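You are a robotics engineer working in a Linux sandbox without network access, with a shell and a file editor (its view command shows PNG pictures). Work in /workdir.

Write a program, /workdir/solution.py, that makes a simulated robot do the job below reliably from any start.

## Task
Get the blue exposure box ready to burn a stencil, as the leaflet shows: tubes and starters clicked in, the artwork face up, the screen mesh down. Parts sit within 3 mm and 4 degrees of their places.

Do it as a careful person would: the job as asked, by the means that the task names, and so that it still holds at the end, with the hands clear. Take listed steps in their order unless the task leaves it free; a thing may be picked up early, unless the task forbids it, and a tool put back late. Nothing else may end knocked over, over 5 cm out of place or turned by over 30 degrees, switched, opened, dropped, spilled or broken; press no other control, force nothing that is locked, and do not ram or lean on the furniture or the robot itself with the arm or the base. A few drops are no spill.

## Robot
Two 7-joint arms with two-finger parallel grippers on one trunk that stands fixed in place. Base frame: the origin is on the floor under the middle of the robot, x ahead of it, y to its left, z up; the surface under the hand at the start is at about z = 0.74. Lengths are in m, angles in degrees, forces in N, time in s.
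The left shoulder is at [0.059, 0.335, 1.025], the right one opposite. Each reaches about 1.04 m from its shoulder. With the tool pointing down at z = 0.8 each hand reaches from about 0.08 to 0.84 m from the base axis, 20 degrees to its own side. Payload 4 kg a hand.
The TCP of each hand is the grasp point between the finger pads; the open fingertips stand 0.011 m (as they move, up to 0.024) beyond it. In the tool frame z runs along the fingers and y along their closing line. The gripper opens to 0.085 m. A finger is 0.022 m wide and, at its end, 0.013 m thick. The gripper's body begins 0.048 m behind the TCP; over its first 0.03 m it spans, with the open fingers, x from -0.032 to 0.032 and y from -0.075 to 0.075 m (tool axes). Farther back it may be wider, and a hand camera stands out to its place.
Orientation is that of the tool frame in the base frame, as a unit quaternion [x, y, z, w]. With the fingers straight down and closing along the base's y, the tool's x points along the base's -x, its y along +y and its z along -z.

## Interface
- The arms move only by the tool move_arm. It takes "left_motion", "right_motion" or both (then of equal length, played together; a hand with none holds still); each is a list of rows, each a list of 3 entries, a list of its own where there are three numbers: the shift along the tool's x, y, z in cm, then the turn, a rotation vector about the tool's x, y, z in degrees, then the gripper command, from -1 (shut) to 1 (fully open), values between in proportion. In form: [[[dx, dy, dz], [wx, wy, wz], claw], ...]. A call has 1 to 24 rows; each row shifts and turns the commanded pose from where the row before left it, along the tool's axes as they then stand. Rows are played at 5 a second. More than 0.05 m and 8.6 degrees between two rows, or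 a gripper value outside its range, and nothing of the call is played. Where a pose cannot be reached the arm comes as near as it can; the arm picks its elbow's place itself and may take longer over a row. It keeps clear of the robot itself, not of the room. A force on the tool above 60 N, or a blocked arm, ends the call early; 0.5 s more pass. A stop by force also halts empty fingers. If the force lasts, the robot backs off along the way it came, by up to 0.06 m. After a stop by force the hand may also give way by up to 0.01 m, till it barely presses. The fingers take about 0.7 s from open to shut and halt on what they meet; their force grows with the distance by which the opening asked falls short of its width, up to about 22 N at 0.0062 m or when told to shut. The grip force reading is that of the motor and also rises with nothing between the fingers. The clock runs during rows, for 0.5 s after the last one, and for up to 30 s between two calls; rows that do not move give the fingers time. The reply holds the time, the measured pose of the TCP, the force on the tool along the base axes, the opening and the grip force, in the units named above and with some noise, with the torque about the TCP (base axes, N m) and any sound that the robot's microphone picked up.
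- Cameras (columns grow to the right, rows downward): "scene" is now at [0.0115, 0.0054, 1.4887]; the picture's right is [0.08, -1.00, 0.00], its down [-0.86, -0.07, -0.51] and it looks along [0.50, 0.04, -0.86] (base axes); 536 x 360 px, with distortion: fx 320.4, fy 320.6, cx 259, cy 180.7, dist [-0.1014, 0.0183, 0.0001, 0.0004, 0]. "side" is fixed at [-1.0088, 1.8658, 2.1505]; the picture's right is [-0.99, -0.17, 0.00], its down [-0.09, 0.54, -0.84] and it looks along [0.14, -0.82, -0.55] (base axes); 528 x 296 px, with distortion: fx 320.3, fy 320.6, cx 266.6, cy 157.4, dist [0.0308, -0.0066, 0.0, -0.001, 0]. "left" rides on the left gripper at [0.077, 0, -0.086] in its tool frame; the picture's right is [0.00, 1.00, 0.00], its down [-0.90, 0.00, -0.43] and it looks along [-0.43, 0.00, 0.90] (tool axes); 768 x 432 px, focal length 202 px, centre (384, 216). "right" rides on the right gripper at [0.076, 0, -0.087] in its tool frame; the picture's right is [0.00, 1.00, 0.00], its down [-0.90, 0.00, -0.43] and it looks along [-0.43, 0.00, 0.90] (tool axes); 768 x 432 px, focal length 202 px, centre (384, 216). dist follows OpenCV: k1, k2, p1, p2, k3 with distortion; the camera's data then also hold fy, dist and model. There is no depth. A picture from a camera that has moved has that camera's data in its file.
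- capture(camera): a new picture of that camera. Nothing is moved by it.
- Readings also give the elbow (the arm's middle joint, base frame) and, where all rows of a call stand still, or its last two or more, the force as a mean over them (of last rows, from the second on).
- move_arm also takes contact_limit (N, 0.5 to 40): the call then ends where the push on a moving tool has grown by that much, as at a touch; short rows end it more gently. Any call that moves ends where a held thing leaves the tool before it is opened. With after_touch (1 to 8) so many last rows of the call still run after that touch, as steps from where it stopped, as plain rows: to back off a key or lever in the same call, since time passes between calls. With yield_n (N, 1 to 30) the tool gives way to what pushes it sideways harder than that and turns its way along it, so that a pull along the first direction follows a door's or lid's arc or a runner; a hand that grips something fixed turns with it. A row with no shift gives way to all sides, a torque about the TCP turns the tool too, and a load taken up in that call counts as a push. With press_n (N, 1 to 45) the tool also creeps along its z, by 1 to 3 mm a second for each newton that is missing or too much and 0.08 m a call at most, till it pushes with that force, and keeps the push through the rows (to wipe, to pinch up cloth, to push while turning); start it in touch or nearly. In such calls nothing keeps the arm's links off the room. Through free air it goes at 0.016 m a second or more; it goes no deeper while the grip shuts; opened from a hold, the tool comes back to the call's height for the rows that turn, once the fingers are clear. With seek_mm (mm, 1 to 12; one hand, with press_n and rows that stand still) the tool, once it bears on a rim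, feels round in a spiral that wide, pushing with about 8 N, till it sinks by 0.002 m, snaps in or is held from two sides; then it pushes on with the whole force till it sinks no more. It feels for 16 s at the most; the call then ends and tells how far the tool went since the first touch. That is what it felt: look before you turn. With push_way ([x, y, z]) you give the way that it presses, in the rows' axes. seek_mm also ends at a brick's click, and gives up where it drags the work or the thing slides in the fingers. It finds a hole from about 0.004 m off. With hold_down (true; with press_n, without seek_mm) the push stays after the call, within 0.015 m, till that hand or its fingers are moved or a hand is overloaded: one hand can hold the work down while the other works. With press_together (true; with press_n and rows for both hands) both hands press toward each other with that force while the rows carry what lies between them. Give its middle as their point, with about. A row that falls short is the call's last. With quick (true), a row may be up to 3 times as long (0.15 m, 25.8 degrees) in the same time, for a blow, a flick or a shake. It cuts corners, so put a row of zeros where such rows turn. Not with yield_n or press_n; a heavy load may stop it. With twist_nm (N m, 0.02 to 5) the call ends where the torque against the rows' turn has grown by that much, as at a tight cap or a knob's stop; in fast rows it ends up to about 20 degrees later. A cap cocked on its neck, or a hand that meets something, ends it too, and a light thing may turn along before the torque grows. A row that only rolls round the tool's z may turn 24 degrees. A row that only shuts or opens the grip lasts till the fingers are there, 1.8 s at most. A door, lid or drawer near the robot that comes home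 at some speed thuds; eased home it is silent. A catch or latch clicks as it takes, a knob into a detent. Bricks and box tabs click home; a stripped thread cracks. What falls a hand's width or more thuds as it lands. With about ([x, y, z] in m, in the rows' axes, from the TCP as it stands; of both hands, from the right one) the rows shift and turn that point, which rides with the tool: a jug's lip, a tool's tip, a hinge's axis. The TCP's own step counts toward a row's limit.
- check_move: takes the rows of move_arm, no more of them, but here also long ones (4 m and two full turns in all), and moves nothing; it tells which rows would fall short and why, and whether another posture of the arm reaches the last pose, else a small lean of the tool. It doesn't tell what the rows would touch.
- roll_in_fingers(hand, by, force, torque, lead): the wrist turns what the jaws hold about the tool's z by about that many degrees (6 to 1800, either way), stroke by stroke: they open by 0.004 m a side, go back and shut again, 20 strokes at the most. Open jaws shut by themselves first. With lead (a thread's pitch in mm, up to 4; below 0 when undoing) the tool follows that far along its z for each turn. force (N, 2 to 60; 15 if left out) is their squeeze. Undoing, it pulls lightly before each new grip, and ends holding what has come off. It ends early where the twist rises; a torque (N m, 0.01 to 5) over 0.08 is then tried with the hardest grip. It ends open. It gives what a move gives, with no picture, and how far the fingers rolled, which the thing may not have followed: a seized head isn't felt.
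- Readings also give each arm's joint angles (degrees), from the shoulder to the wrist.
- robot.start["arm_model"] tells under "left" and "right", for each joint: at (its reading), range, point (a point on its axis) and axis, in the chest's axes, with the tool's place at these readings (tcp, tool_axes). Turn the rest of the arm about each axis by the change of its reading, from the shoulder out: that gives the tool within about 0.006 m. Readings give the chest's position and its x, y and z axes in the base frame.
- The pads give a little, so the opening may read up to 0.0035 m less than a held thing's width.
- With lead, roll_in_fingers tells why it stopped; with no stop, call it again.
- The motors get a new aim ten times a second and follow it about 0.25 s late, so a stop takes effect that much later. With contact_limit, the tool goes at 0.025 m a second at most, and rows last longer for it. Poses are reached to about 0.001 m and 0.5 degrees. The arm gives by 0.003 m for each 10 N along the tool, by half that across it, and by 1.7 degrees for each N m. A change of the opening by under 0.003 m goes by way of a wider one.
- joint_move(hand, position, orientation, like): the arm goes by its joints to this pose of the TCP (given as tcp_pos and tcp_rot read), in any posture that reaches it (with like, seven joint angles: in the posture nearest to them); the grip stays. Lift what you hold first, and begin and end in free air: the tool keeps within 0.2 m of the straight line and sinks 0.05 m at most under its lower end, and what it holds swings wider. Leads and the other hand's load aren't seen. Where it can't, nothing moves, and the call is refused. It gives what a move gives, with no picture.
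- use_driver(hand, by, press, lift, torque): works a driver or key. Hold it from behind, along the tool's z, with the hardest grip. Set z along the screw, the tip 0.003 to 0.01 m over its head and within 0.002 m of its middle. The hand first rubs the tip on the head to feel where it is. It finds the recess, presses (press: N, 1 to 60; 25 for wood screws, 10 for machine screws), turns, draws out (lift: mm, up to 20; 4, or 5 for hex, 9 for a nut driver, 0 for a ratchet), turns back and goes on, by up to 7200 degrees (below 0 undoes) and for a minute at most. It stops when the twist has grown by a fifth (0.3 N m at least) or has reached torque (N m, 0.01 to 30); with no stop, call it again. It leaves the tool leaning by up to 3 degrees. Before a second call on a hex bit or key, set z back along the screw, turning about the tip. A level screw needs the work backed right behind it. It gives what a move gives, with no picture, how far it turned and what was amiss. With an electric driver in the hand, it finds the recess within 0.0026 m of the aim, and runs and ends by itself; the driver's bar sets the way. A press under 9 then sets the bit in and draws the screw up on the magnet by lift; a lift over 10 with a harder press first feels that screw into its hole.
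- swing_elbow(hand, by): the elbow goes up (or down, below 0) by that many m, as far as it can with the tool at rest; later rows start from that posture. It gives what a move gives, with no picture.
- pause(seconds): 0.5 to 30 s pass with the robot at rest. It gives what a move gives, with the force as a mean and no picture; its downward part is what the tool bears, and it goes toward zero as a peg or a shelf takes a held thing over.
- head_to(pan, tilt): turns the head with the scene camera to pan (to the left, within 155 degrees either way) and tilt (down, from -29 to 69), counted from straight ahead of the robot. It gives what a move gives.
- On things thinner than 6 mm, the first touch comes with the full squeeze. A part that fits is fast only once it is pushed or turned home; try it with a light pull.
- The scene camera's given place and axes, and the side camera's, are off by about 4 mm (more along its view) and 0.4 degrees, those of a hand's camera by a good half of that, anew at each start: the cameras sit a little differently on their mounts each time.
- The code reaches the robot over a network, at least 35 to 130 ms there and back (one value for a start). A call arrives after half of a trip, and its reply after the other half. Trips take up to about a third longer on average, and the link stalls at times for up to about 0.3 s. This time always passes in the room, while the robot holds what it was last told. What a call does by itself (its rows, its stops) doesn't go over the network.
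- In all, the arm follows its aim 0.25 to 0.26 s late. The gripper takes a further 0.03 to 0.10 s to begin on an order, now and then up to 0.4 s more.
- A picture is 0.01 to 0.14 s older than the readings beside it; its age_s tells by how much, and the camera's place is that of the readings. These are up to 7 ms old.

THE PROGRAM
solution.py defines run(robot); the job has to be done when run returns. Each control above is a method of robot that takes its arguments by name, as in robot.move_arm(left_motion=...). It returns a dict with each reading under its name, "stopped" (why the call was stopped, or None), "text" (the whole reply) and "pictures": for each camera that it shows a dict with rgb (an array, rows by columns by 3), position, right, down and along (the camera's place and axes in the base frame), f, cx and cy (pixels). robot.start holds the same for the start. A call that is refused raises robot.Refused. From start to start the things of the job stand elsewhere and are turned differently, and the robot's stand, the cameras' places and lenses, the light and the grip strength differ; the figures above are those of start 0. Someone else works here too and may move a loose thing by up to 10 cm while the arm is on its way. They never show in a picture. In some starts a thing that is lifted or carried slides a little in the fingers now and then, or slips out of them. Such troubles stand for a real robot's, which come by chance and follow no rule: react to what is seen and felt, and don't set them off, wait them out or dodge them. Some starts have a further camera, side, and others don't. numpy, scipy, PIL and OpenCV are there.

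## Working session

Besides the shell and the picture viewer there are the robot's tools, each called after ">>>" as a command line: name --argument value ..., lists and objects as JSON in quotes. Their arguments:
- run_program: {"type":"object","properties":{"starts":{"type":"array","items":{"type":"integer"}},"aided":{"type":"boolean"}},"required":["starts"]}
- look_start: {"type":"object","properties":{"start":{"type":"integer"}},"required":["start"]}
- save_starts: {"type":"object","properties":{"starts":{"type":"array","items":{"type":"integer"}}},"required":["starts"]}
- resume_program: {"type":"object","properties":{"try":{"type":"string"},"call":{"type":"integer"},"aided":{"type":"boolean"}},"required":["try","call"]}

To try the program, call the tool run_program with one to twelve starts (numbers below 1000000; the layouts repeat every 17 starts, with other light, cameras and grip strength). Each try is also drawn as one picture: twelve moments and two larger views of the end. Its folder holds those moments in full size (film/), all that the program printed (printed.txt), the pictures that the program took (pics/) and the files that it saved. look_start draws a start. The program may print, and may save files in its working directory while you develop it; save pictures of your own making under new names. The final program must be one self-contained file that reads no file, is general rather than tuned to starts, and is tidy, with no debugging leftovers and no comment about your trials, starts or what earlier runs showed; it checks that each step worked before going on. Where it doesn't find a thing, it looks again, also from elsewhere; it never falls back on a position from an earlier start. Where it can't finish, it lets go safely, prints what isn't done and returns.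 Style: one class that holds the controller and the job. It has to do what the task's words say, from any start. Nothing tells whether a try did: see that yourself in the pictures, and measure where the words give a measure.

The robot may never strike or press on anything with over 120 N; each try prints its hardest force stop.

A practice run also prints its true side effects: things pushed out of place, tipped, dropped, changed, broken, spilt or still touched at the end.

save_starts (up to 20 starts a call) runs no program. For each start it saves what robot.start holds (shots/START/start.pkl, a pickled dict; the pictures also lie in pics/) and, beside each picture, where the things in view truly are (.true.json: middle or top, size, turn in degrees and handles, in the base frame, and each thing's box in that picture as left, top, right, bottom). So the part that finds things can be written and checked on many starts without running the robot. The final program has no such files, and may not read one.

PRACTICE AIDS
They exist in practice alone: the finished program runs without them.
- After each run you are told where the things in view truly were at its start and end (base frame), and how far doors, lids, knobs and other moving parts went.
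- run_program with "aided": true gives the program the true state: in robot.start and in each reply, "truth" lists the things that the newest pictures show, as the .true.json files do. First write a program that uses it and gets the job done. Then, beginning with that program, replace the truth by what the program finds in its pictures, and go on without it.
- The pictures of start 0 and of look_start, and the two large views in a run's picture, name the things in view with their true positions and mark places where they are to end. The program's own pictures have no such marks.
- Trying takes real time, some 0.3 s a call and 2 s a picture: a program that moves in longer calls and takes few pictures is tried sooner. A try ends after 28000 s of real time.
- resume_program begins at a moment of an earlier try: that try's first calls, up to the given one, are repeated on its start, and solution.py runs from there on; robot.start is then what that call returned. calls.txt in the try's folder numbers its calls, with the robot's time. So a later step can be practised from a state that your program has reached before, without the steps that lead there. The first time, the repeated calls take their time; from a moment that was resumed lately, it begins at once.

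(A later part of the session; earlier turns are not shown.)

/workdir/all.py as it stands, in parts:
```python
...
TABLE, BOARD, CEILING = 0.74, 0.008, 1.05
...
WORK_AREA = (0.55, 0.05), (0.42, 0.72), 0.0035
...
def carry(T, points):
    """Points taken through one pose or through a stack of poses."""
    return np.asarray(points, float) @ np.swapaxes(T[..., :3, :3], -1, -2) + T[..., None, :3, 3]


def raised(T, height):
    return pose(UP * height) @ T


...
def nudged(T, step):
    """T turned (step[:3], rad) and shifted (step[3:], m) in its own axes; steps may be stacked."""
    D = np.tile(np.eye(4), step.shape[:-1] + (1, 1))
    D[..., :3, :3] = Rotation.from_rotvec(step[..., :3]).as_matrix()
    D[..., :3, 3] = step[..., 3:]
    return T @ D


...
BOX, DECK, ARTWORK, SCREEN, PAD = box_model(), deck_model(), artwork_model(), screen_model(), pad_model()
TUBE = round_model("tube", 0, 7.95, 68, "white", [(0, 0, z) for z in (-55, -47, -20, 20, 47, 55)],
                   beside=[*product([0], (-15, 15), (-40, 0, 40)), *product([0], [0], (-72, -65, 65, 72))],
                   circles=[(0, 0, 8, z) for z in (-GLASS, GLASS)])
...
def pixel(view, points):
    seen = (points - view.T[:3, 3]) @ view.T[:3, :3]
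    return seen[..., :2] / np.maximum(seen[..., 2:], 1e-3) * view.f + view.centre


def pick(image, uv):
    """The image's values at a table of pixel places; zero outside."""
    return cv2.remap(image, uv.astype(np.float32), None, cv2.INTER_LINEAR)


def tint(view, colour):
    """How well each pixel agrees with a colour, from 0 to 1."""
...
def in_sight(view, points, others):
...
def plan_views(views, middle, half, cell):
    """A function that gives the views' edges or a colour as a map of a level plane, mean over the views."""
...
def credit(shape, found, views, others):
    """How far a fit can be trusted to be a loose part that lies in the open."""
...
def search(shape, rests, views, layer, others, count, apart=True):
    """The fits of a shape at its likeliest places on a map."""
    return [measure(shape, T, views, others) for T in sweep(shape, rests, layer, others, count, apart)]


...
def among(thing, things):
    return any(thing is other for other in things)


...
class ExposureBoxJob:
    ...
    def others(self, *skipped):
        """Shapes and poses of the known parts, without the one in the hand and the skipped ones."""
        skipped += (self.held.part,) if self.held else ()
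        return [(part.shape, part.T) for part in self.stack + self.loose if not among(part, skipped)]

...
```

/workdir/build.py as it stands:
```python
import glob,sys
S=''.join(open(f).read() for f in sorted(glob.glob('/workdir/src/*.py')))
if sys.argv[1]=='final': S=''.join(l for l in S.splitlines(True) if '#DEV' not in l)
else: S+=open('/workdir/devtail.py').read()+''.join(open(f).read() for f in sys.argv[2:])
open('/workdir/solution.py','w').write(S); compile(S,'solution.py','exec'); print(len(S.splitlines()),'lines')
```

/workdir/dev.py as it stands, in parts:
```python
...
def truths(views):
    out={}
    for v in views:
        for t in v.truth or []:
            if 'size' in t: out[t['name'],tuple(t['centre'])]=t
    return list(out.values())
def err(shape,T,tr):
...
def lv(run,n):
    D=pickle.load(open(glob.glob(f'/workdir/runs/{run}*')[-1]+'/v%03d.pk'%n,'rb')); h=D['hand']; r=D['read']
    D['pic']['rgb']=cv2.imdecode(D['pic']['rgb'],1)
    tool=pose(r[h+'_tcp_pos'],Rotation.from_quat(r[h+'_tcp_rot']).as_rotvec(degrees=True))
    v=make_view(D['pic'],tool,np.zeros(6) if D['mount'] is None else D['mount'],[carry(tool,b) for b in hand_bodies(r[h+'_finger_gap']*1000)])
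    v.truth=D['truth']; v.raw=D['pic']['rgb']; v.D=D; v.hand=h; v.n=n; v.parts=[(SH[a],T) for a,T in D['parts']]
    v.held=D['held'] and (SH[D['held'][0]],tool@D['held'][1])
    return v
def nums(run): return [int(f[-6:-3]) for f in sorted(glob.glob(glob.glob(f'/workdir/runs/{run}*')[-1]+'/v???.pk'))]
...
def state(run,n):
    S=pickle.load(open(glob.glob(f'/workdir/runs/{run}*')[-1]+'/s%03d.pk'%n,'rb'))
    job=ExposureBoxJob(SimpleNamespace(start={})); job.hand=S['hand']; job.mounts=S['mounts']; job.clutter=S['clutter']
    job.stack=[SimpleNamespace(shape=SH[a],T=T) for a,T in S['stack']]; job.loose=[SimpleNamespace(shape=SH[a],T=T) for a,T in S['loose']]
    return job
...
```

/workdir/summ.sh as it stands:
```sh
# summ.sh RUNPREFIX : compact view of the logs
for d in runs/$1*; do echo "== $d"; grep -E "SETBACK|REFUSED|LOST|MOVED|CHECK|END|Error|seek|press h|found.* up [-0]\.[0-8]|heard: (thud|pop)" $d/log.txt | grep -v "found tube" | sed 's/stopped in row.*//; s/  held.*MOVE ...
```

```bash
cd /workdir && sed -n 60,100p dev.py; cat src/a_shapes.py | sed -n 95,257p; ls runs | tail -20; grep -E "found tube|SETBACK" runs/027*75*/log.txt | head -30
```

```text
    tool=pose(r[h+'_tcp_pos'],Rotation.from_quat(r[h+'_tcp_rot']).as_rotvec(degrees=True))
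    v=make_view(D['pic'],tool,np.zeros(6) if D['mount'] is None else D['mount'],[carry(tool,b) for b in hand_bodies(r[h+'_finger_gap']*1000)])
    v.truth=D['truth']; v.raw=D['pic']['rgb']; v.D=D; v.hand=h; v.n=n; v.parts=[(SH[a],T) for a,T in D['parts']]
    v.held=D['held'] and (SH[D['held'][0]],tool@D['held'][1])
    return v
def nums(run): return [int(f[-6:-3]) for f in sorted(glob.glob(glob.glob(f'/workdir/runs/{run}*')[-1]+'/v???.pk'))]
S6=lambda s:'[%.1f %.1f %.1f|%.1f %.1f %.1f]'%(*np.degrees(s[:3]),*(s[3:]*1000))
def state(run,n):
    S=pickle.load(open(glob.glob(f'/workdir/runs/{run}*')[-1]+'/s%03d.pk'%n,'rb'))
    job=ExposureBoxJob(SimpleNamespace(start={})); job.hand=S['hand']; job.mounts=S['mounts']; job.clutter=S['clutter']
    job.stack=[SimpleNamespace(shape=SH[a],T=T) for a,T in S['stack']]; job.loose=[SimpleNamespace(shape=SH[a],T=T) for a,T in S['loose']]
    return job
def mapim(job,S=4):
    H=np.maximum(job.clutter,0); K=heights_of(job.others())
    im=np.dstack([np.clip((K-0.72)/0.12,0,1)*(K>0),np.clip((K-0.72)/0.12,0,1)*(K>0),np.clip((H-0.66)/0.25,0,1)])*255
    return cv2.resize(im[30:210,30:340][::-1,::-1].astype(np.uint8),None,fx=S,fy=S,interpolation=cv2.INTER_NEAREST)

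def wrap(degrees):
    return (degrees + 180.0) % 360.0 - 180.0


def heading(way):
    return np.degrees(np.arctan2(way[..., 1], way[..., 0]))


def angle(a, b):
    return np.degrees(np.arctan2(np.linalg.norm(np.cross(a, b), axis=-1), np.sum(a * b, -1)))


def unit(v):
    return v / (np.linalg.norm(v, axis=-1, keepdims=True) + 1e-12)


# ---------------------------------------------------------------- models of the parts (mm)

def oblong(x0, x1, y0, y1):
    return [(x0, y0), (x1, y0), (x1, y1), (x0, y1)]


def cross(long_x, long_y, notch_x, notch_y):
    half = [(long_x, -long_y), (long_x, long_y), (notch_x, long_y), (notch_x, notch_y),
            (-notch_x, notch_y), (-notch_x, long_y)]
    return half + [(-x, -y) for x, y in half]


def loop(corners, z):
    return [((*a, z), (*b, z)) for a, b in zip(corners, corners[1:] + corners[:1])]


def edges(*blocks):
    lines = []
    for *plan, z0, z1 in blocks:
        corners = oblong(*plan)
        lines += loop(corners, z0) + loop(corners, z1) + [((*c, z0), (*c, z1)) for c in corners]
    return lines


def both_ends(*blocks):
    return [b for x0, x1, *rest in blocks for b in ((x0, x1, *rest), (-x1, -x0, *rest))]


def both_sides(*blocks):
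    return [b for x0, x1, y0, y1, *z in blocks for b in ((x0, x1, y0, y1, *z), (x0, x1, -y1, -y0, *z))]


def walls(outer_x, outer_y, inner_x, inner_y, z0, z1):
    return (both_ends((inner_x, outer_x, -outer_y, outer_y, z0, z1))
            + both_sides((-outer_x, outer_x, inner_y, outer_y, z0, z1)))


def ring(radius, z, count, x=0.0):
    turns = np.arange(count) * 2 * np.pi / count
    return [(x + radius * np.cos(a), radius * np.sin(a), z) for a in turns]


def model(name, rests, twins, lines=(), blocks=(), drums=(), circles=(), tints=(), beside=(), step=3.0,
          lures=(), tumbled=(), chamfer=0.0):
    """Edge samples and solids of a part.

    blocks: (x0, x1, y0, y1, z0, z1); drums: (x, y, bore, radius, z0, z1);
    circles: (x, y, radius, z); tints: (colour, points that show it);
    beside: points next to it that lack its first colour while it lies loose;
    chamfer: how far the rims are cut back, which leaves blunt edges that show only in outline;
    lures: offsets at which a fit can look right and be wrong;
    rests, tumbled: poses on a floor, the right way up and not; twins: turns that leave it the same.
    """
    points, ways = [], []
    for a, b in np.array(lines, float).reshape(-1, 2, 3):
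        count = int(np.linalg.norm(b - a) / step)
        points += [a + (b - a) * (i + 0.5) / count for i in range(count)]
        ways += [unit(b - a)] * count
    rims = [(x, y, r, z) for x, y, bore, radius, z0, z1 in drums
            for r in (bore, radius) if r for z in (z0, z1)]
    for x, y, r, z in [*circles, *rims]:
        for way in np.array(ring(1.0, 0.0, max(12, int(2 * np.pi * r / step)))):
            points.append(np.array([x, y, z]) + r * way)
            ways.append(np.cross(UP, way))
    points = np.array(points) * MM
    leaning = [rest @ pose(turn=way) for rest in rests[::2] for way in ring(22, 0, 4)]
    return SimpleNamespace(
        name=name, rests=rests, twins=np.array(twins), points=points, ways=np.array(ways), step=step * MM, lures=lures,
        tumbled=[raised(T, -carry(T, points)[:, 2].min()) for T in [*tumbled, *leaning]],
        blocks=np.array(blocks, float).reshape(-1, 6) * MM,
        drums=np.array(drums, float).reshape(-1, 6) * MM,
        tints=[(colour, np.array(where, float) * MM) for colour, where in tints],
        beside=np.array(beside, float).reshape(-1, 3) * MM,
        blunt=np.abs(np.abs(points[:, 2]) - points[:, 2].max() + chamfer * MM) < 0.1 * chamfer * MM,
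        size=np.linalg.norm(points, axis=1).max(), round=not len(blocks))


def box_model():
    holders = []
    for y in TUBE_ROWS:
        holders += both_ends((69.2, 80, y - 11.4, y + 11.4, 15, 43.5), (52.4, 69.2, y - 11.4, y + 11.4, 15, 25),
                             (57.5, 63, y + 8.6, y + 11.4, 25, 34), (57.5, 63, y - 11.4, y - 8.6, 25, 34))
    inside = oblong(-104, 104, -79, 79)
    return model(
        "box", spins(3, 360), [np.eye(4)],
        edges((-110, 110, -85, 85, 0, 62), *holders) + loop(inside, 62) + loop(inside, 15),
        walls(110, 85, 104, 79, 0, 62) + holders + [(-110, 110, -85, 85, 0, 15)],
        [(x, y, 11.2, 14.7, 15, 22.5) for x, y in SOCKETS],
        tints=[("blue", [(x, y, 58) for x, y in product((-107, 0, 107), (-82, 0, 82)) if x or y])])


def deck_model():
    blocks = both_ends((92, 104.5, -40, 40, 13, 31), *both_sides((51, 85, 67, 78, 13, 22)))
    plate = walls(110, 85, 55.8, 46, 6, 13) + both_ends(*both_sides((16, 110, 28.8, 85, 6, 13)))
    lines = (edges((-110, 110, -85, 85, 7, 13), *blocks)
             + loop(cross(55.8, 28.8, 16, 46), 13) + loop(cross(50, 23, 16, 46), 6.5))
    return model("deck", spins(3), HALF_TURNS, lines, blocks + plate,
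                 tints=[("wood", [(x, y, 13) for x, y in product((-72, -34, 34, 72), (-50, 50))])])


def artwork_model():
    plate = (-55, 55, -28, 28, 0, 6)
    return model("artwork", spins(5), HALF_TURNS, edges(plate), [plate],
                 circles=[(x, 0, r, 6) for x, r in product((-25.3, 25.3), (18.4, 22))],
                 tints=[("white", [(x, y, 6) for x, y in product((-48, 0, 48), (-21, 21))])])


def screen_model():
    lines = (edges((-90, 90, -65, 65, 0, 20)) + loop(oblong(-68, 68, -43, 43), 20)
             + loop(oblong(-64, 64, -39, 39), 0.5))
    return model("screen", spins(4), HALF_TURNS, lines, walls(90, 65, 68, 43, 0, 20) + [(-68, 68, -43, 43, 0, 0.45)],
                 tints=[("teal", [(x, y, 0.5) for x, y in product((-45, 0, 45), (-20, 20))])])


def pad_model():
    wood, foam = (-66.4, 66.4, -41.3, 41.3, 13, 22.5), (-66, 66, -41, 41, 0, 13)
    posts = [(0, 8.8, 1.0, 54.8)] + [(x, 5, 2, 48.5) for x in PEGS]
    return model("pad", spins(5), HALF_TURNS, loop(oblong(*wood[:4]), 22.5) + loop(oblong(*foam[:4]), 0), [wood, foam],
                 [(x, 0, 0, radius, 22.5, top - chamfer) for x, radius, chamfer, top in posts],
                 [(x, 0, radius - chamfer, top) for x, radius, chamfer, top in posts], step=2.0,
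                 tints=[("red", ring(3, 48, 4)), ("wood", [(x, y, 22.5) for x, y in product((-22, 22), (-28, 28))])])


def round_model(name, bore, radius, half, colour, where, chamfer=0.0, ends=(0, 180), **more):
    """A turned part with its axis along z and its origin in its middle; ends: the turns end over end that it bears."""
    drums = [(0, 0, bore, radius - cut, chamfer - cut - half, half - chamfer + cut) for cut in {0.0, chamfer}]
    standing = [spot(z=half)] if half < 2 * radius else []
    lying = [T @ spot(z=radius, turn=(0, 90, 0)) for T in spins(15 if standing else 5)]
    twins = [pose(turn=(end, 0, 0)) @ T for end in ends for T in spins(7.5, 360)]
    return model(name, standing or lying, twins, drums=drums, tints=[(colour, where)], step=1.5,
                 tumbled=lying if standing else [], chamfer=chamfer, **more)


HALF_TURNS = [np.eye(4), spin(180)]
GLASS = 59.6
TUBE_ROWS = (46.0, 4.0)
SOCKETS = ((-45.2, -46.4), (45.2, -46.4))
PEGS = (-42.8, 42.8)
BOX, DECK, ARTWORK, SCREEN, PAD = box_model(), deck_model(), artwork_model(), screen_model(), pad_model()
TUBE = round_model("tube", 0, 7.95, 68, "white", [(0, 0, z) for z in (-55, -47, -20, 20, 47, 55)],
                   beside=[*product([0], (-15, 15), (-40, 0, 40)), *product([0], [0], (-72, -65, 65, 72))],
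                   circles=[(0, 0, 8, z) for z in (-GLASS, GLASS)])
STARTER = round_model("starter", 0, 10.35, 18, "green", ring(4, 10, 3) + ring(4, -10, 3), chamfer=1.5, ends=[0])
WEIGHT = round_model("weight", 5.5, 21, 10, "grey", ring(13, 0, 6),
                     lures=[pose(turn=way) for way in ring(18, 0, 6)])

023_start63
023_start64
023_start65
023_start66
023_start67
023_start68
024_start69
024_start70
024_start71
024_start72
024_start73
024_start74
025_start70
026_start70
027_start75
027_start76
027_start77
027_start78
027_start79
027_start80
 77 found tube 0.54 [ 0.54 -0.34  0.76] up 0.09 e(-0.3 2.5 1.7)
 77 found tube 0.39 [ 0.8  -0.04  0.75] up 0.03 e(372.4 -10.5 0.3)
118 SETBACK the tube isn't where it was
131 found tube 0.43 [ 0.8  -0.03  0.75] up 0.04 e(176.3 -30.4 -22.1)
137 SETBACK the tube isn't where it was
150 found tube 0.44 [ 0.8  -0.03  0.75] up 0.06 e(176.1 -30.4 -21.2)
157 SETBACK the tube isn't where it was
169 found tube 0.45 [ 0.8  -0.03  0.76] up 0.13 e(174.6 -29.9 -18.4)
176 SETBACK the tube isn't where it was
187 found tube 0.44 [ 0.8  -0.03  0.75] up 0.14 e(175.2 -29.9 -19.6)
194 SETBACK the tube isn't where it was
```

```bash
cd /workdir && ls -d runs/*/ | while read d; do n=$(ls $d | grep -c '^v.*pk$'); [ $n -gt 20 ] && echo -n "$d $n; "; done; echo; cat > t13.py <<'E'
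from dev import *
for run in sys.argv[1:]:
    ns=nums(run); d=glob.glob(f'/workdir/runs/{run}*')[-1]
    s0=int(sorted(glob.glob(d+'/s???.pk'))[0][-6:-3]); job=state(run,s0)
    vs=[lv(run,n) for n in ns[:12:2]]
    for v in vs: v.T=nudged(v.given,job.mounts[v.hand])
    tr=truths(vs)
    job.loose=[p for p in job.loose if among(p.shape,(DECK,SCREEN,PAD,ARTWORK))]; others=job.others()
    table=plan_views(vs,*WORK_AREA)
    fits=search(TUBE,[raised(T,f) for T in TUBE.rests for f in (0,0.008,0.016)],vs,table,others,12)
    out=[]
    for f in fits:
        c=credit(TUBE,f,vs,others)
        if c<0.25: continue
        pts=carry(f.T,TUBE.beside)
        al=np.array([np.where(in_sight(v,pts,()),pick(tint(v,'white'),pixel(v,pts)[None])[0],np.nan) for v in vs])
        # sides in the level plane
        e=err(TUBE,f.T,tr)[0]
        out.append('%s%.2f(s%.2f a%.2f b%.2f e%.2f z%.0f)'%('*' if np.linalg.norm(e)<8 else ' ',c,f.score,np.nanmean(al[:,:3]),np.nanmean(al[:,3:6]),np.nanmean(al[:,6:]),(f.T[2,3]-TABLE)*1000))
    print(run[-2:],*sorted(out,key=lambda s:s[1:],reverse=True)[:5],flush=True)
E
(timeout 570 python -W ignore t13.py 027_start75 027_start76 027_start77 027_start78 027_start79 027_start80 024_start69 024_start70 024_start71 > o1.txt 2>&1 & timeout 570 python -W ignore t13.py 024_start72 024_start73 024_start74 023_start63 023_start64 023_start65 023_start66 023_start67 023_start68 > o2.txt 2>&1; wait; cat o1.txt o2.txt)
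```

```text
runs/013_start34/ 92; runs/013_start35/ 88; runs/013_start36/ 88; runs/013_start37/ 88; runs/013_start38/ 106; runs/013_start39/ 61; runs/014_start41/ 142; runs/014_start49/ 61; runs/014_start50/ 112; runs/015_start51/ 133; runs/015_start52/ 113; runs/015_start53/ 126; runs/015_start54/ 129; runs/015_start55/ 118; runs/015_start56/ 118; runs/016_start57/ 112; runs/016_start58/ 138; runs/016_start59/ 89; runs/016_start60/ 124; runs/016_start61/ 115; runs/016_start62/ 115; runs/018_start61/ 51; runs/019_start61/ 42; runs/020_start61/ 23; runs/023_start63/ 127; runs/023_start64/ 125; runs/023_start65/ 131; runs/023_start66/ 118; runs/023_start67/ 129; runs/023_start68/ 123; runs/024_start69/ 295; runs/024_start70/ 79; runs/024_start71/ 158; runs/024_start72/ 224; runs/024_start73/ 273; runs/024_start74/ 100; runs/026_start70/ 24; runs/027_start75/ 51; runs/027_start76/ 163; runs/027_start77/ 181; runs/027_start78/ 129; runs/027_start79/ 64; runs/027_start80/ 122; 
75 *0.54(s0.54 a0.00 b0.00 e0.33 z18) *0.54(s0.54 a0.00 b0.00 e0.33 z17) *0.52(s0.53 a0.00 b0.00 e0.69 z18) *0.51(s0.51 a0.06 b0.03 e0.50 z9) *0.50(s0.50 a0.06 b0.02 e0.51 z9)
76 *0.48(s0.48 a0.03 b0.09 e0.47 z4) *0.45(s0.45 a0.01 b0.00 e0.44 z8) *0.43(s0.43 a0.07 b0.03 e0.60 z10) *0.41(s0.41 a0.00 b0.02 e0.46 z7) *0.36(s0.44 a0.33 b0.46 e0.47 z8)
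77 *0.64(s0.64 a0.00 b0.00 e0.34 z12) *0.63(s0.63 a0.00 b0.00 e0.33 z13) *0.57(s0.57 a0.00 b0.00 e0.50 z11) *0.44(s0.49 a0.19 b0.19 e0.62 z5) *0.43(s0.48 a0.19 b0.18 e0.61 z5)
78 *0.54(s0.54 a0.00 b0.15 e0.43 z19) *0.54(s0.54 a0.00 b0.10 e0.44 z19) *0.53(s0.53 a0.00 b0.01 e0.43 z19) *0.48(s0.50 a0.05 b0.18 e0.55 z16)  0.41(s0.41 a0.01 b0.17 e0.28 z7)
79 *0.55(s0.55 a0.00 b0.00 e0.49 z21) *0.54(s0.54 a0.00 b0.00 e0.47 z21) *0.50(s0.51 a0.00 b0.00 e0.67 z21) *0.50(s0.50 a0.01 b0.02 e0.53 z7) *0.50(s0.50 a0.01 b0.02 e0.50 z7)
80 *0.56(s0.56 a0.00 b0.00 e0.43 z18) *0.55(s0.55 a0.00 b0.00 e0.43 z18)  0.48(s0.48 a0.00 b0.00 e0.34 z17) *0.43(s0.43 a0.03 b0.01 e0.05 z9)  0.26(s0.80 a0.00 b0.02 e0.00 z13)
69 *0.60(s0.60 a0.00 b0.00 e0.38 z15) *0.59(s0.59 a0.02 b0.00 e0.33 z12) *0.58(s0.59 a0.29 b0.08 e0.36 z14) *0.58(s0.58 a0.00 b0.00 e0.35 z15) *0.56(s0.56 a0.00 b0.00 e0.45 z15)
70 *0.62(s0.63 a0.15 b0.11 e0.49 z17) *0.61(s0.63 a0.15 b0.10 e0.49 z17) *0.61(s0.62 a0.14 b0.10 e0.48 z16) *0.43(s0.51 a0.32 b0.19 e0.60 z8) *0.43(s0.50 a0.32 b0.19 e0.60 z8)
71 *0.51(s0.51 a0.00 b0.01 e0.42 z19) *0.51(s0.51 a0.00 b0.01 e0.40 z19) *0.40(s0.40 a0.01 b0.00 e0.43 z9) *0.39(s0.39 a0.01 b0.01 e0.47 z7) *0.34(s0.34 a0.01 b0.03 e0.39 z5)
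72 *0.52(s0.52 a0.00 b0.00 e0.35 z7) *0.50(s0.50 a0.00 b0.00 e0.33 z7) *0.47(s0.47 a0.00 b0.00 e0.32 z7) *0.44(s0.45 a0.08 b0.05 e0.57 z5) *0.39(s0.39 a0.05 b0.06 e0.53 z4)
73 *0.49(s0.49 a0.00 b0.01 e0.48 z17) *0.49(s0.49 a0.00 b0.01 e0.47 z17) *0.39(s0.40 a0.19 b0.23 e0.37 z7) *0.38(s0.43 a0.20 b0.23 e0.60 z4)  0.33(s0.34 a0.41 b0.01 e0.40 z8)
74 *0.59(s0.59 a0.10 b0.00 e0.26 z17) *0.58(s0.58 a0.14 b0.01 e0.25 z17) *0.57(s0.57 a0.11 b0.00 e0.25 z16) *0.57(s0.57 a0.00 b0.00 e0.23 z17) *0.56(s0.56 a0.00 b0.00 e0.33 z20)
63 *0.50(s0.50 a0.05 b0.01 e0.16 z10) *0.47(s0.47 a0.00 b0.01 e0.53 z21)  0.43(s0.43 a0.00 b0.01 e0.54 z21) *0.41(s0.41 a0.23 b0.00 e0.37 z8) *0.26(s0.26 a0.15 b0.01 e0.11 z24)
64 *0.54(s0.54 a0.01 b0.01 e0.49 z9) *0.54(s0.54 a0.01 b0.01 e0.49 z8) *0.53(s0.53 a0.01 b0.01 e0.50 z10) *0.42(s0.45 a0.19 b0.30 e0.44 z17) *0.41(s0.45 a0.20 b0.32 e0.42 z17)
65 *0.59(s0.59 a0.01 b0.01 e0.44 z7) *0.58(s0.58 a0.01 b0.01 e0.45 z6) *0.57(s0.57 a0.02 b0.09 e0.44 z8) *0.48(s0.48 a0.03 b0.04 e0.57 z17) *0.45(s0.46 a0.05 b0.03 e0.60 z17)
66 *0.52(s0.52 a0.01 b0.03 e0.54 z18) *0.48(s0.51 a0.14 b0.12 e0.59 z8) *0.48(s0.51 a0.14 b0.11 e0.58 z8) *0.47(s0.47 a0.13 b0.12 e0.41 z5) *0.45(s0.47 a0.01 b0.02 e0.65 z17)
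67 *0.59(s0.59 a0.02 b0.01 e0.50 z20) *0.58(s0.58 a0.02 b0.02 e0.49 z20) *0.55(s0.55 a0.03 b0.01 e0.45 z18) *0.54(s0.56 a0.17 b0.02 e0.59 z15) *0.53(s0.56 a0.16 b0.02 e0.63 z16)
68 *0.64(s0.64 a0.00 b0.00 e0.21 z14) *0.64(s0.64 a0.00 b0.00 e0.21 z14) *0.53(s0.53 a0.00 b0.00 e0.37 z16) *0.52(s0.52 a0.00 b0.00 e0.32 z19) *0.49(s0.49 a0.00 b0.00 e0.37 z23)
```

```bash
cd /workdir && python build.py dev
```

```text
1753 lines
```

>>> run_program --starts '[75,81,82,83,84,85]' --aided true

```text
start 75: the program ran to its end; ended at 803 s after 468 calls; force stops 0; side effects: none; picture: runs/028_start75/film.png
truly, at the start (base frame, m): exposure box middle [0.622, 0.041, 0.771], turned -173.0 degrees; window deck middle [0.669, 0.487, 0.773], turned 80.0 degrees; artwork plate middle [0.476, 0.403, 0.761], turned -88.0 degrees; coated screen middle [0.659, -0.21, 0.768], turned -90.0 degrees; pressure pad middle [0.527, -0.17, 0.775], turned -90.0 degrees; ring weight middle [0.43, 0.508, 0.758], turned 38.0 degrees; ring weight middle [0.515, 0.186, 0.75], turned 6.0 degrees; lamp tube middle [0.431, -0.024, 0.752], turned -77.0 degrees; lamp tube middle [0.536, -0.342, 0.756], turned -71.0 degrees; lamp starter middle [0.451, -0.255, 0.766], turned 51.0 degrees; lamp starter middle [0.416, -0.38, 0.758], turned 129.0 degrees; lamp board middle [0.562, -0.21, 0.75], turned -90.0 degrees
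truly, at the end (base frame, m): exposure box middle [0.622, 0.041, 0.771], turned -173.0 degrees; window deck middle [0.622, 0.041, 0.81], turned 7.0 degrees; artwork plate middle [0.622, 0.041, 0.805], turned 7.0 degrees; coated screen middle [0.623, 0.042, 0.818], turned -173.0 degrees; pressure pad middle [0.622, 0.042, 0.837], turned -174.0 degrees; ring weight middle [0.666, 0.047, 0.843], turned -59.0 degrees; ring weight middle [0.579, 0.037, 0.843], turned -61.0 degrees; lamp tube middle [0.627, -0.004, 0.774], turned 6.0 degrees; lamp tube middle [0.622, 0.037, 0.774], turned 7.0 degrees; deck board middle [0.576, 0.406, 0.749], turned -88.0 degrees; lamp board middle [0.562, -0.21, 0.75], turned -90.0 degrees; green t-shirt middle [0.598, 0.738, 0.766]
The box is ready.

start 81: the program ran to its end; ended at 1097 s after 635 calls; force stops 0; side effects: none; picture: runs/028_start81/film.png
truly, at the start (base frame, m): exposure box middle [0.571, 0.153, 0.771], turned -4.0 degrees; window deck middle [0.71, 0.451, 0.769], turned 79.0 degrees; artwork plate middle [0.451, 0.405, 0.761], turned -91.0 degrees; coated screen middle [0.707, -0.232, 0.768], turned -15.0 degrees; pressure pad middle [0.544, -0.159, 0.775], turned -92.0 degrees; ring weight middle [0.451, 0.597, 0.75], turned -88.0 degrees; ring weight middle [0.546, 0.588, 0.75], turned -28.0 degrees; lamp tube middle [0.415, -0.021, 0.753], turned -89.0 degrees; lamp tube middle [0.447, -0.269, 0.756], turned 175.0 degrees; lamp starter middle [0.445, -0.378, 0.758], turned 68.0 degrees; lamp starter middle [0.369, -0.152, 0.758], turned 141.0 degrees; lamp board middle [0.577, -0.201, 0.75], turned -92.0 degrees; deck board middle [0.551, 0.403, 0.749], turned -91.0 degrees
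truly, at the end (base frame, m): exposure box middle [0.571, 0.153, 0.771], turned -4.0 degrees; window deck middle [0.571, 0.154, 0.81], turned -4.0 degrees; artwork plate middle [0.571, 0.155, 0.805], turned 176.0 degrees; coated screen middle [0.572, 0.155, 0.818], turned -4.0 degrees; pressure pad middle [0.571, 0.155, 0.837], turned -4.0 degrees; ring weight middle [0.614, 0.151, 0.843], turned -93.0 degrees; ring weight middle [0.528, 0.158, 0.843], turned 15.0 degrees; lamp tube middle [0.574, 0.199, 0.775], turned -5.0 degrees; lamp tube middle [0.571, 0.157, 0.774], turned 176.0 degrees; deck board middle [0.551, 0.403, 0.749], turned -91.0 degrees; green t-shirt middle [0.598, 0.738, 0.766]; lamp board middle [0.577, -0.201, 0.75], turned -92.0 degrees
The box is ready.

start 82: the program ran to its end; ended at 860 s after 540 calls; force stops 0; side effects: none; picture: runs/028_start82/film.png
truly, at the start (base frame, m): exposure box middle [0.642, 0.022, 0.771], turned 171.0 degrees; window deck middle [0.626, 0.245, 0.773], turned 10.0 degrees; artwork plate middle [0.464, 0.288, 0.761], turned -81.0 degrees; coated screen middle [0.605, -0.444, 0.76], turned -79.0 degrees; pressure pad middle [0.576, -0.169, 0.775], turned -74.0 degrees; ring weight middle [0.502, 0.417, 0.758], turned 82.0 degrees; ring weight middle [0.382, 0.329, 0.757], turned -51.0 degrees; lamp tube middle [0.398, -0.034, 0.748], turned -114.0 degrees; lamp tube middle [0.528, -0.283, 0.756], turned -2.0 degrees; lamp starter middle [0.4, -0.422, 0.766], turned 156.0 degrees; lamp starter middle [0.471, -0.115, 0.758], turned 130.0 degrees; lamp board middle [0.561, -0.306, 0.75], turned -88.0 degrees; deck board middle [0.563, 0.303, 0.749], turned -81.0 degrees
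truly, at the end (base frame, m): exposure box middle [0.642, 0.022, 0.771], turned 171.0 degrees; window deck middle [0.641, 0.022, 0.81], turned -9.0 degrees; artwork plate middle [0.641, 0.022, 0.805], turned -8.0 degrees; coated screen middle [0.642, 0.023, 0.818], turned -8.0 degrees; pressure pad middle [0.641, 0.023, 0.837], turned -9.0 degrees; ring weight middle [0.684, 0.016, 0.843], turned -31.0 degrees; ring weight middle [0.599, 0.029, 0.843], turned -17.0 degrees; lamp tube middle [0.635, -0.024, 0.774], turned -9.0 degrees; lamp tube middle [0.641, 0.018, 0.774], turned -9.0 degrees; lamp board middle [0.561, -0.306, 0.75], turned -88.0 degrees; green t-shirt middle [0.598, 0.638, 0.766]; deck board middle [0.563, 0.303, 0.749], turned -81.0 degrees
The box is ready.

start 83: the program ran to its end; ended at 838 s after 507 calls; force stops 0; side effects: none; picture: runs/028_start83/film.png
truly, at the start (base frame, m): exposure box middle [0.548, 0.15, 0.771], turned 12.0 degrees; window deck middle [0.757, 0.458, 0.773], turned 71.0 degrees; artwork plate middle [0.525, 0.402, 0.761], turned -90.0 degrees; coated screen middle [0.741, -0.254, 0.768], turned 179.0 degrees; pressure pad middle [0.625, -0.414, 0.772], turned 50.0 degrees; ring weight middle [0.48, 0.602, 0.75], turned 162.0 degrees; ring weight middle [0.589, 0.311, 0.758], turned -175.0 degrees; lamp tube middle [0.475, -0.183, 0.76], turned -95.0 degrees; lamp tube middle [0.596, -0.049, 0.748], turned -176.0 degrees; lamp starter middle [0.592, 0.014, 0.758], turned 56.0 degrees; lamp starter middle [0.416, -0.293, 0.758], turned -49.0 degrees; lamp board middle [0.624, -0.236, 0.75], turned -95.0 degrees; deck board middle [0.625, 0.402, 0.749], turned -90.0 degrees
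truly, at the end (base frame, m): exposure box middle [0.548, 0.15, 0.771], turned 12.0 degrees; window deck middle [0.548, 0.15, 0.81], turned 12.0 degrees; artwork plate middle [0.548, 0.15, 0.805], turned 12.0 degrees; coated screen middle [0.547, 0.15, 0.818], turned -168.0 degrees; pressure pad middle [0.548, 0.15, 0.837], turned -169.0 degrees; ring weight middle [0.591, 0.159, 0.843], turned 118.0 degrees; ring weight middle [0.506, 0.142, 0.843], turned 124.0 degrees; lamp tube middle [0.547, 0.153, 0.774], turned -168.0 degrees; lamp tube middle [0.539, 0.195, 0.774], turned -168.0 degrees; lamp starter middle [0.513, 0.095, 0.773], turned 18.0 degrees; deck board middle [0.625, 0.402, 0.749], turned -90.0 degrees; lamp board middle [0.624, -0.236, 0.75], turned -95.0 degrees; green t-shirt middle [0.648, 0.737, 0.766]
The box is ready.

start 84: the program ran to its end; ended at 915 s after 554 calls; force stops 0; side effects: none; picture: runs/028_start84/film.png
truly, at the start (base frame, m): exposure box middle [0.688, 0.026, 0.771], turned -107.0 degrees; window deck middle [0.679, 0.407, 0.773], turned 69.0 degrees; artwork plate middle [0.494, 0.373, 0.761], turned -92.0 degrees; coated screen middle [0.774, -0.36, 0.768], turned -37.0 degrees; pressure pad middle [0.54, -0.418, 0.774], turned 18.0 degrees; ring weight middle [0.431, 0.444, 0.758], turned -165.0 degrees; ring weight middle [0.569, 0.205, 0.75], turned -94.0 degrees; lamp tube middle [0.478, -0.226, 0.76], turned -97.0 degrees; lamp tube middle [0.559, -0.218, 0.756], turned -96.0 degrees; lamp starter middle [0.498, -0.322, 0.766], turned -100.0 degrees; lamp starter middle [0.469, -0.072, 0.758], turned 113.0 degrees; deck board middle [0.593, 0.369, 0.749], turned -92.0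 degrees; lamp board middle [0.625, -0.283, 0.75], turned -97.0 degrees
truly, at the end (base frame, m): exposure box middle [0.688, 0.026, 0.771], turned -107.0 degrees; window deck middle [0.688, 0.025, 0.81], turned 73.0 degrees; artwork plate middle [0.688, 0.025, 0.805], turned -107.0 degrees; coated screen middle [0.689, 0.025, 0.818], turned 72.0 degrees; pressure pad middle [0.688, 0.025, 0.837], turned 73.0 degrees; ring weight middle [0.675, -0.016, 0.843], turned 173.0 degrees; ring weight middle [0.701, 0.066, 0.843], turned -111.0 degrees; lamp tube middle [0.692, 0.024, 0.774], turned -107.0 degrees; lamp tube middle [0.732, 0.012, 0.774], turned -108.0 degrees; deck board middle [0.593, 0.369, 0.749], turned -92.0 degrees; lamp board middle [0.625, -0.283, 0.75], turned -97.0 degrees; green t-shirt middle [0.648, 0.688, 0.766]
The box is ready.

start 85: the program ran to its end; ended at 912 s after 566 calls; force stops 0; side effects: none; picture: runs/028_start85/film.png
truly, at the start (base frame, m): exposure box middle [0.469, 0.058, 0.771], turned 92.0 degrees; window deck middle [0.65, 0.48, 0.773], turned -120.0 degrees; artwork plate middle [0.462, 0.41, 0.761], turned -90.0 degrees; coated screen middle [0.656, -0.209, 0.768], turned -91.0 degrees; pressure pad middle [0.698, 0.046, 0.767], turned 90.0 degrees; ring weight middle [0.411, 0.533, 0.758], turned 10.0 degrees; ring weight middle [0.693, 0.186, 0.75], turned 7.0 degrees; lamp tube middle [0.406, -0.166, 0.76], turned -91.0 degrees; lamp tube middle [0.56, -0.345, 0.755], turned 97.0 degrees; lamp starter middle [0.467, -0.432, 0.758], turned 155.0 degrees; lamp starter middle [0.473, -0.368, 0.758], turned 23.0 degrees; deck board middle [0.562, 0.41, 0.749], turned -90.0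 degrees; lamp board middle [0.559, -0.208, 0.75], turned -91.0 degrees; leaflet middle [0.877, 0.099, 0.873], turned -83.0 degrees
truly, at the end (base frame, m): exposure box middle [0.469, 0.058, 0.771], turned 92.0 degrees; window deck middle [0.469, 0.058, 0.81], turned 91.0 degrees; artwork plate middle [0.469, 0.058, 0.805], turned 91.0 degrees; coated screen middle [0.47, 0.059, 0.818], turned -89.0 degrees; pressure pad middle [0.47, 0.059, 0.837], turned -89.0 degrees; ring weight middle [0.47, 0.016, 0.843], turned -39.0 degrees; ring weight middle [0.469, 0.102, 0.843], turned -22.0 degrees; lamp tube middle [0.423, 0.057, 0.774], turned -88.0 degrees; lamp tube middle [0.465, 0.058, 0.774], turned -88.0 degrees; deck board middle [0.562, 0.41, 0.749], turned -90.0 degrees; lamp board middle [0.559, -0.207, 0.75], turned -91.0 degrees; green t-shirt middle [0.598, 0.738, 0.766]
The box is ready.
```

```bash
cd /workdir && sh summ.sh 028 && python ends.py 028
```

```text
== runs/028_start75
100  MOVED [-0.2 1.7 0.3|0.2 0.1 -3.1] 122 true-prior(0.3 0.2 -2.5) tilt 5
 tub0.6/0.5 tub1.8/1.2 sta2.7/0.0 sta1.2/0.0 dec0.2/0.1
288  MOVED [-0.2 0.0 0.2|0.3 0.9 3.5] 272 true-prior(-0.4 0.8 4.1) tilt 1
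 art0.3/0.0
326  MOVED [-0.5 -0.1 -0.0|-1.6 -1.2 3.4] 339 true-prior(-1.4 0.3 4.9) tilt 0
333  MOVED [0.1 -0.0 -0.1|-0.5 -0.2 3.8] 358 true-prior(-0.4 0.5 4.4) tilt 0
 scr0.4/0.0
360  MOVED [0.9 0.0 -0.2|-2.0 -0.9 0.5] 310 true-prior(-1.5 0.3 0.7) tilt 1
 pad1.6/2.1 wei0.9/0.0 wei1.4/0.0
468 END real 1155 s, sim 802.7 elbows (0.4603, 172) (0.4726, 430)
== runs/028_start81
 tub1.4/2.1
125 SETBACK the tube isn't where it was
143 SETBACK the tube isn't where it was
167 SETBACK the tube isn't where it was
188 SETBACK the tube isn't where it was
252  MOVED [0.1 -0.0 0.1|0.1 -0.2 -0.7] 121 true-prior(0.6 -0.2 1.1) tilt 1
 tub0.6/1.0 sta1.1/0.0
343  MOVED [0.1 0.2 0.0|0.2 -0.7 6.5] 46 true-prior(1.3 -0.4 4.7) tilt 1
369     > {'press_n': 9, 'seek_mm': 2.5} the right tool went since the first touch: [-0.0006, -0.0014, -0.0068] / heard: snap / 
369  seek h -2.2 [-0.2 0.4 -0.3|-1.6 0.1 2.2]
 sta2.2/0.0
400  MOVED [2.0 0.1 -0.0|-2.2 0.1 2.9] 516 true-prior(-1.6 0.3 5.7) tilt 2
411  press h -0.3
 dec0.6/0.1 art1.1/0.0 scr1.1/0.0 pad1.6/0.0 wei1.3/0.0
614  press h 1.3
 wei1.1/0.0
635 END real 1649 s, sim 1096.6 elbows (0.3797, 222) (0.4857, 596)
== runs/028_start82
 tub0.6/1.1
161     > {'press_n': 9, 'seek_mm': 2.5} the right tool went since the first touch: [-0.0002, 0.0005, -0.0003] / heard: snap / 
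161  seek h 0.3 [-0.6 -0.7 0.0|-0.1 -0.5 -0.3]
 tub1.4/0.0 sta0.4/0.0 sta0.9/2.4
261  MOVED [1.2 0.4 0.1|-0.4 0.1 3.2] 569 true-prior(0.3 0.3 4.9) tilt 2
 dec0.4/0.2 art0.4/0.2 scr0.7/0.1 pad3.3/2.8
438  MOVED [-0.1 -2.2 0.0|0.7 0.2 -0.8] 279 true-prior(0.5 -0.1 -1.0) tilt 0
 pad1.4/0.1
474  MOVED [0.0 -0.0 0.0|-1.3 -0.2 3.5] 108 true-prior(-1.1 0.1 3.1) tilt 1
 wei0.9/0.0 wei0.6/0.0
540 END real 1301 s, sim 860.1 elbows (0.481, 182) (0.4016, 540)
== runs/028_start83
 tub0.3/1.2 tub0.3/1.1 sta1.2/4.1 sta1.8/0.0 dec0.9/0.0 art0.5/0.1 scr0.6/0.1 pad1.1/0.3 wei1.6/0.0 wei0.5/0.0
507 END real 1203 s, sim 837.5 elbows (0.3677, 461) (0.4471, 429)
== runs/028_start84
 tub1.2/1.2
141     > {} heard: pop F [-0.2, -0.4, 0.1]
 tub0.7/1.2
175  MOVED [-0.1 -0.1 0.0|-0.2 0.6 2.5] 46 true-prior(0.0 0.5 2.5) tilt 0
 sta3.3/8.1
218     > {} heard: pop F [1.5, 2.2, 0.3]
223  MOVED [1.4 -7.4 -0.1|0.1 0.4 0.3] 49 true-prior(-2.0 0.2 -0.2) tilt 7
 sta0.9/1.6
267  MOVED [0.0 0.0 0.0|-0.1 0.1 2.5] 46 true-prior(-0.7 0.4 2.1) tilt 0
 sta0.5/0.0
307  MOVED [0.8 0.1 -0.1|-0.3 0.3 7.1] 535 true-prior(0.9 0.3 7.4) tilt 2
 dec0.4/0.2
342  MOVED [0.1 -0.2 0.1|0.4 -0.5 1.5] 271 true-prior(0.9 -0.5 1.5) tilt 1
 art0.6/0.2
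401  press h 9.0
 scr0.7/0.1
461  MOVED [-0.8 -1.5 -2.4|-0.1 1.1 0.2] 234 true-prior(-0.8 0.0 0.6) tilt 0
 pad1.5/1.4 wei1.0/0.0 wei1.4/0.0
554 END real 1300 s, sim 915.4 elbows (0.3804, 254) (0.496, 483)
== runs/028_start85
140  MOVED [0.1 0.0 0.1|-0.1 -0.5 1.4] 125 true-prior(0.1 -0.0 0.8) tilt 12
 tub1.2/0.4 tub0.9/1.8 sta0.9/0.0
278     > {'press_n': 9, 'seek_mm': 2.5} the right tool went since the first touch: [-0.0008, -0.0013, -0.007] / heard: snap / 
278  seek h -0.7 [0.3 0.1 -0.0|-0.6 0.6 0.7]
 sta0.9/0.0 dec0.5/0.1 art1.3/0.0
408  press h 3.8
 scr0.7/0.1 pad0.8/0.4 wei1.2/0.0 wei1.5/0.0
566 END real 1583 s, sim 911.7 elbows (0.3681, 244) (0.4398, 532)
start75 tub(0.5 -0.7 z34 y-1) tub(0.5 -0.0 z34 y0) sta(0.3 0.5 z33) sta(-0.6 -0.4 z33) dec(0.0 0.0 z70 y0) pla(0.0 0.0 z65 y0) scr(-1.1 -0.9 z78 y0) pad(-0.1 -1.0 z97 y-1) wei(0.4 -1.3 z103) wei(-1.6 -0.6 z103)
start81 tub(-0.2 0.1 z35 y-1) tub(-0.3 -0.0 z34 y0) sta(0.2 1.2 z33) sta(-0.9 0.4 z33) dec(-0.1 1.0 z70 y0) pla(-0.1 2.0 z65 y0) scr(0.9 2.1 z78 y0) pad(-0.1 2.0 z97 y0) wei(0.2 1.0 z103) wei(-0.4 2.0 z103)
start82 tub(-0.3 0.5 z34 y0) tub(0.4 0.1 z34 y0) sta(0.8 0.9 z33) sta(0.5 1.0 z33) dec(1.0 0.2 z70 y0) pla(1.0 0.2 z65 y1) scr(0.2 -1.0 z78 y1) pad(1.1 -0.8 z97 y0) wei(0.4 -0.6 z103) wei(0.8 -0.2 z103)
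start83 tub(0.6 -0.1 z34 y0) tub(-0.4 -0.9 z34 y0) sta(-0.5 -0.1 z33) sta(-1.1 -0.8 z33) dec(0.0 0.0 z70 y0) pla(0.0 0.0 z65 y0) scr(-1.0 0.2 z78 y0) pad(0.0 0.0 z97 y-1) wei(1.1 -0.1 z103) wei(0.1 0.9 z103)
start84 tub(0.5 0.2 z34 y-1) tub(0.7 0.4 z34 y0) sta(0.4 1.3 z33) sta(0.2 0.7 z33) dec(1.0 0.3 z70 y0) pla(1.0 0.3 z65 y0) scr(0.7 1.2 z78 y-1) pad(1.0 0.3 z97 y0) wei(1.2 -0.2 z103) wei(0.7 0.7 z103)
start85 tub(0.6 0.0 z34 y0) tub(0.1 -0.0 z34 y0) sta(-0.4 1.0 z33) sta(-0.8 -0.2 z33) dec(0.0 0.0 z70 y-1) pla(0.0 0.0 z65 y-1) scr(1.0 -1.0 z78 y-1) pad(1.0 -1.0 z97 y-1) wei(1.2 -1.5 z103) wei(0.8 0.5 z103)
```

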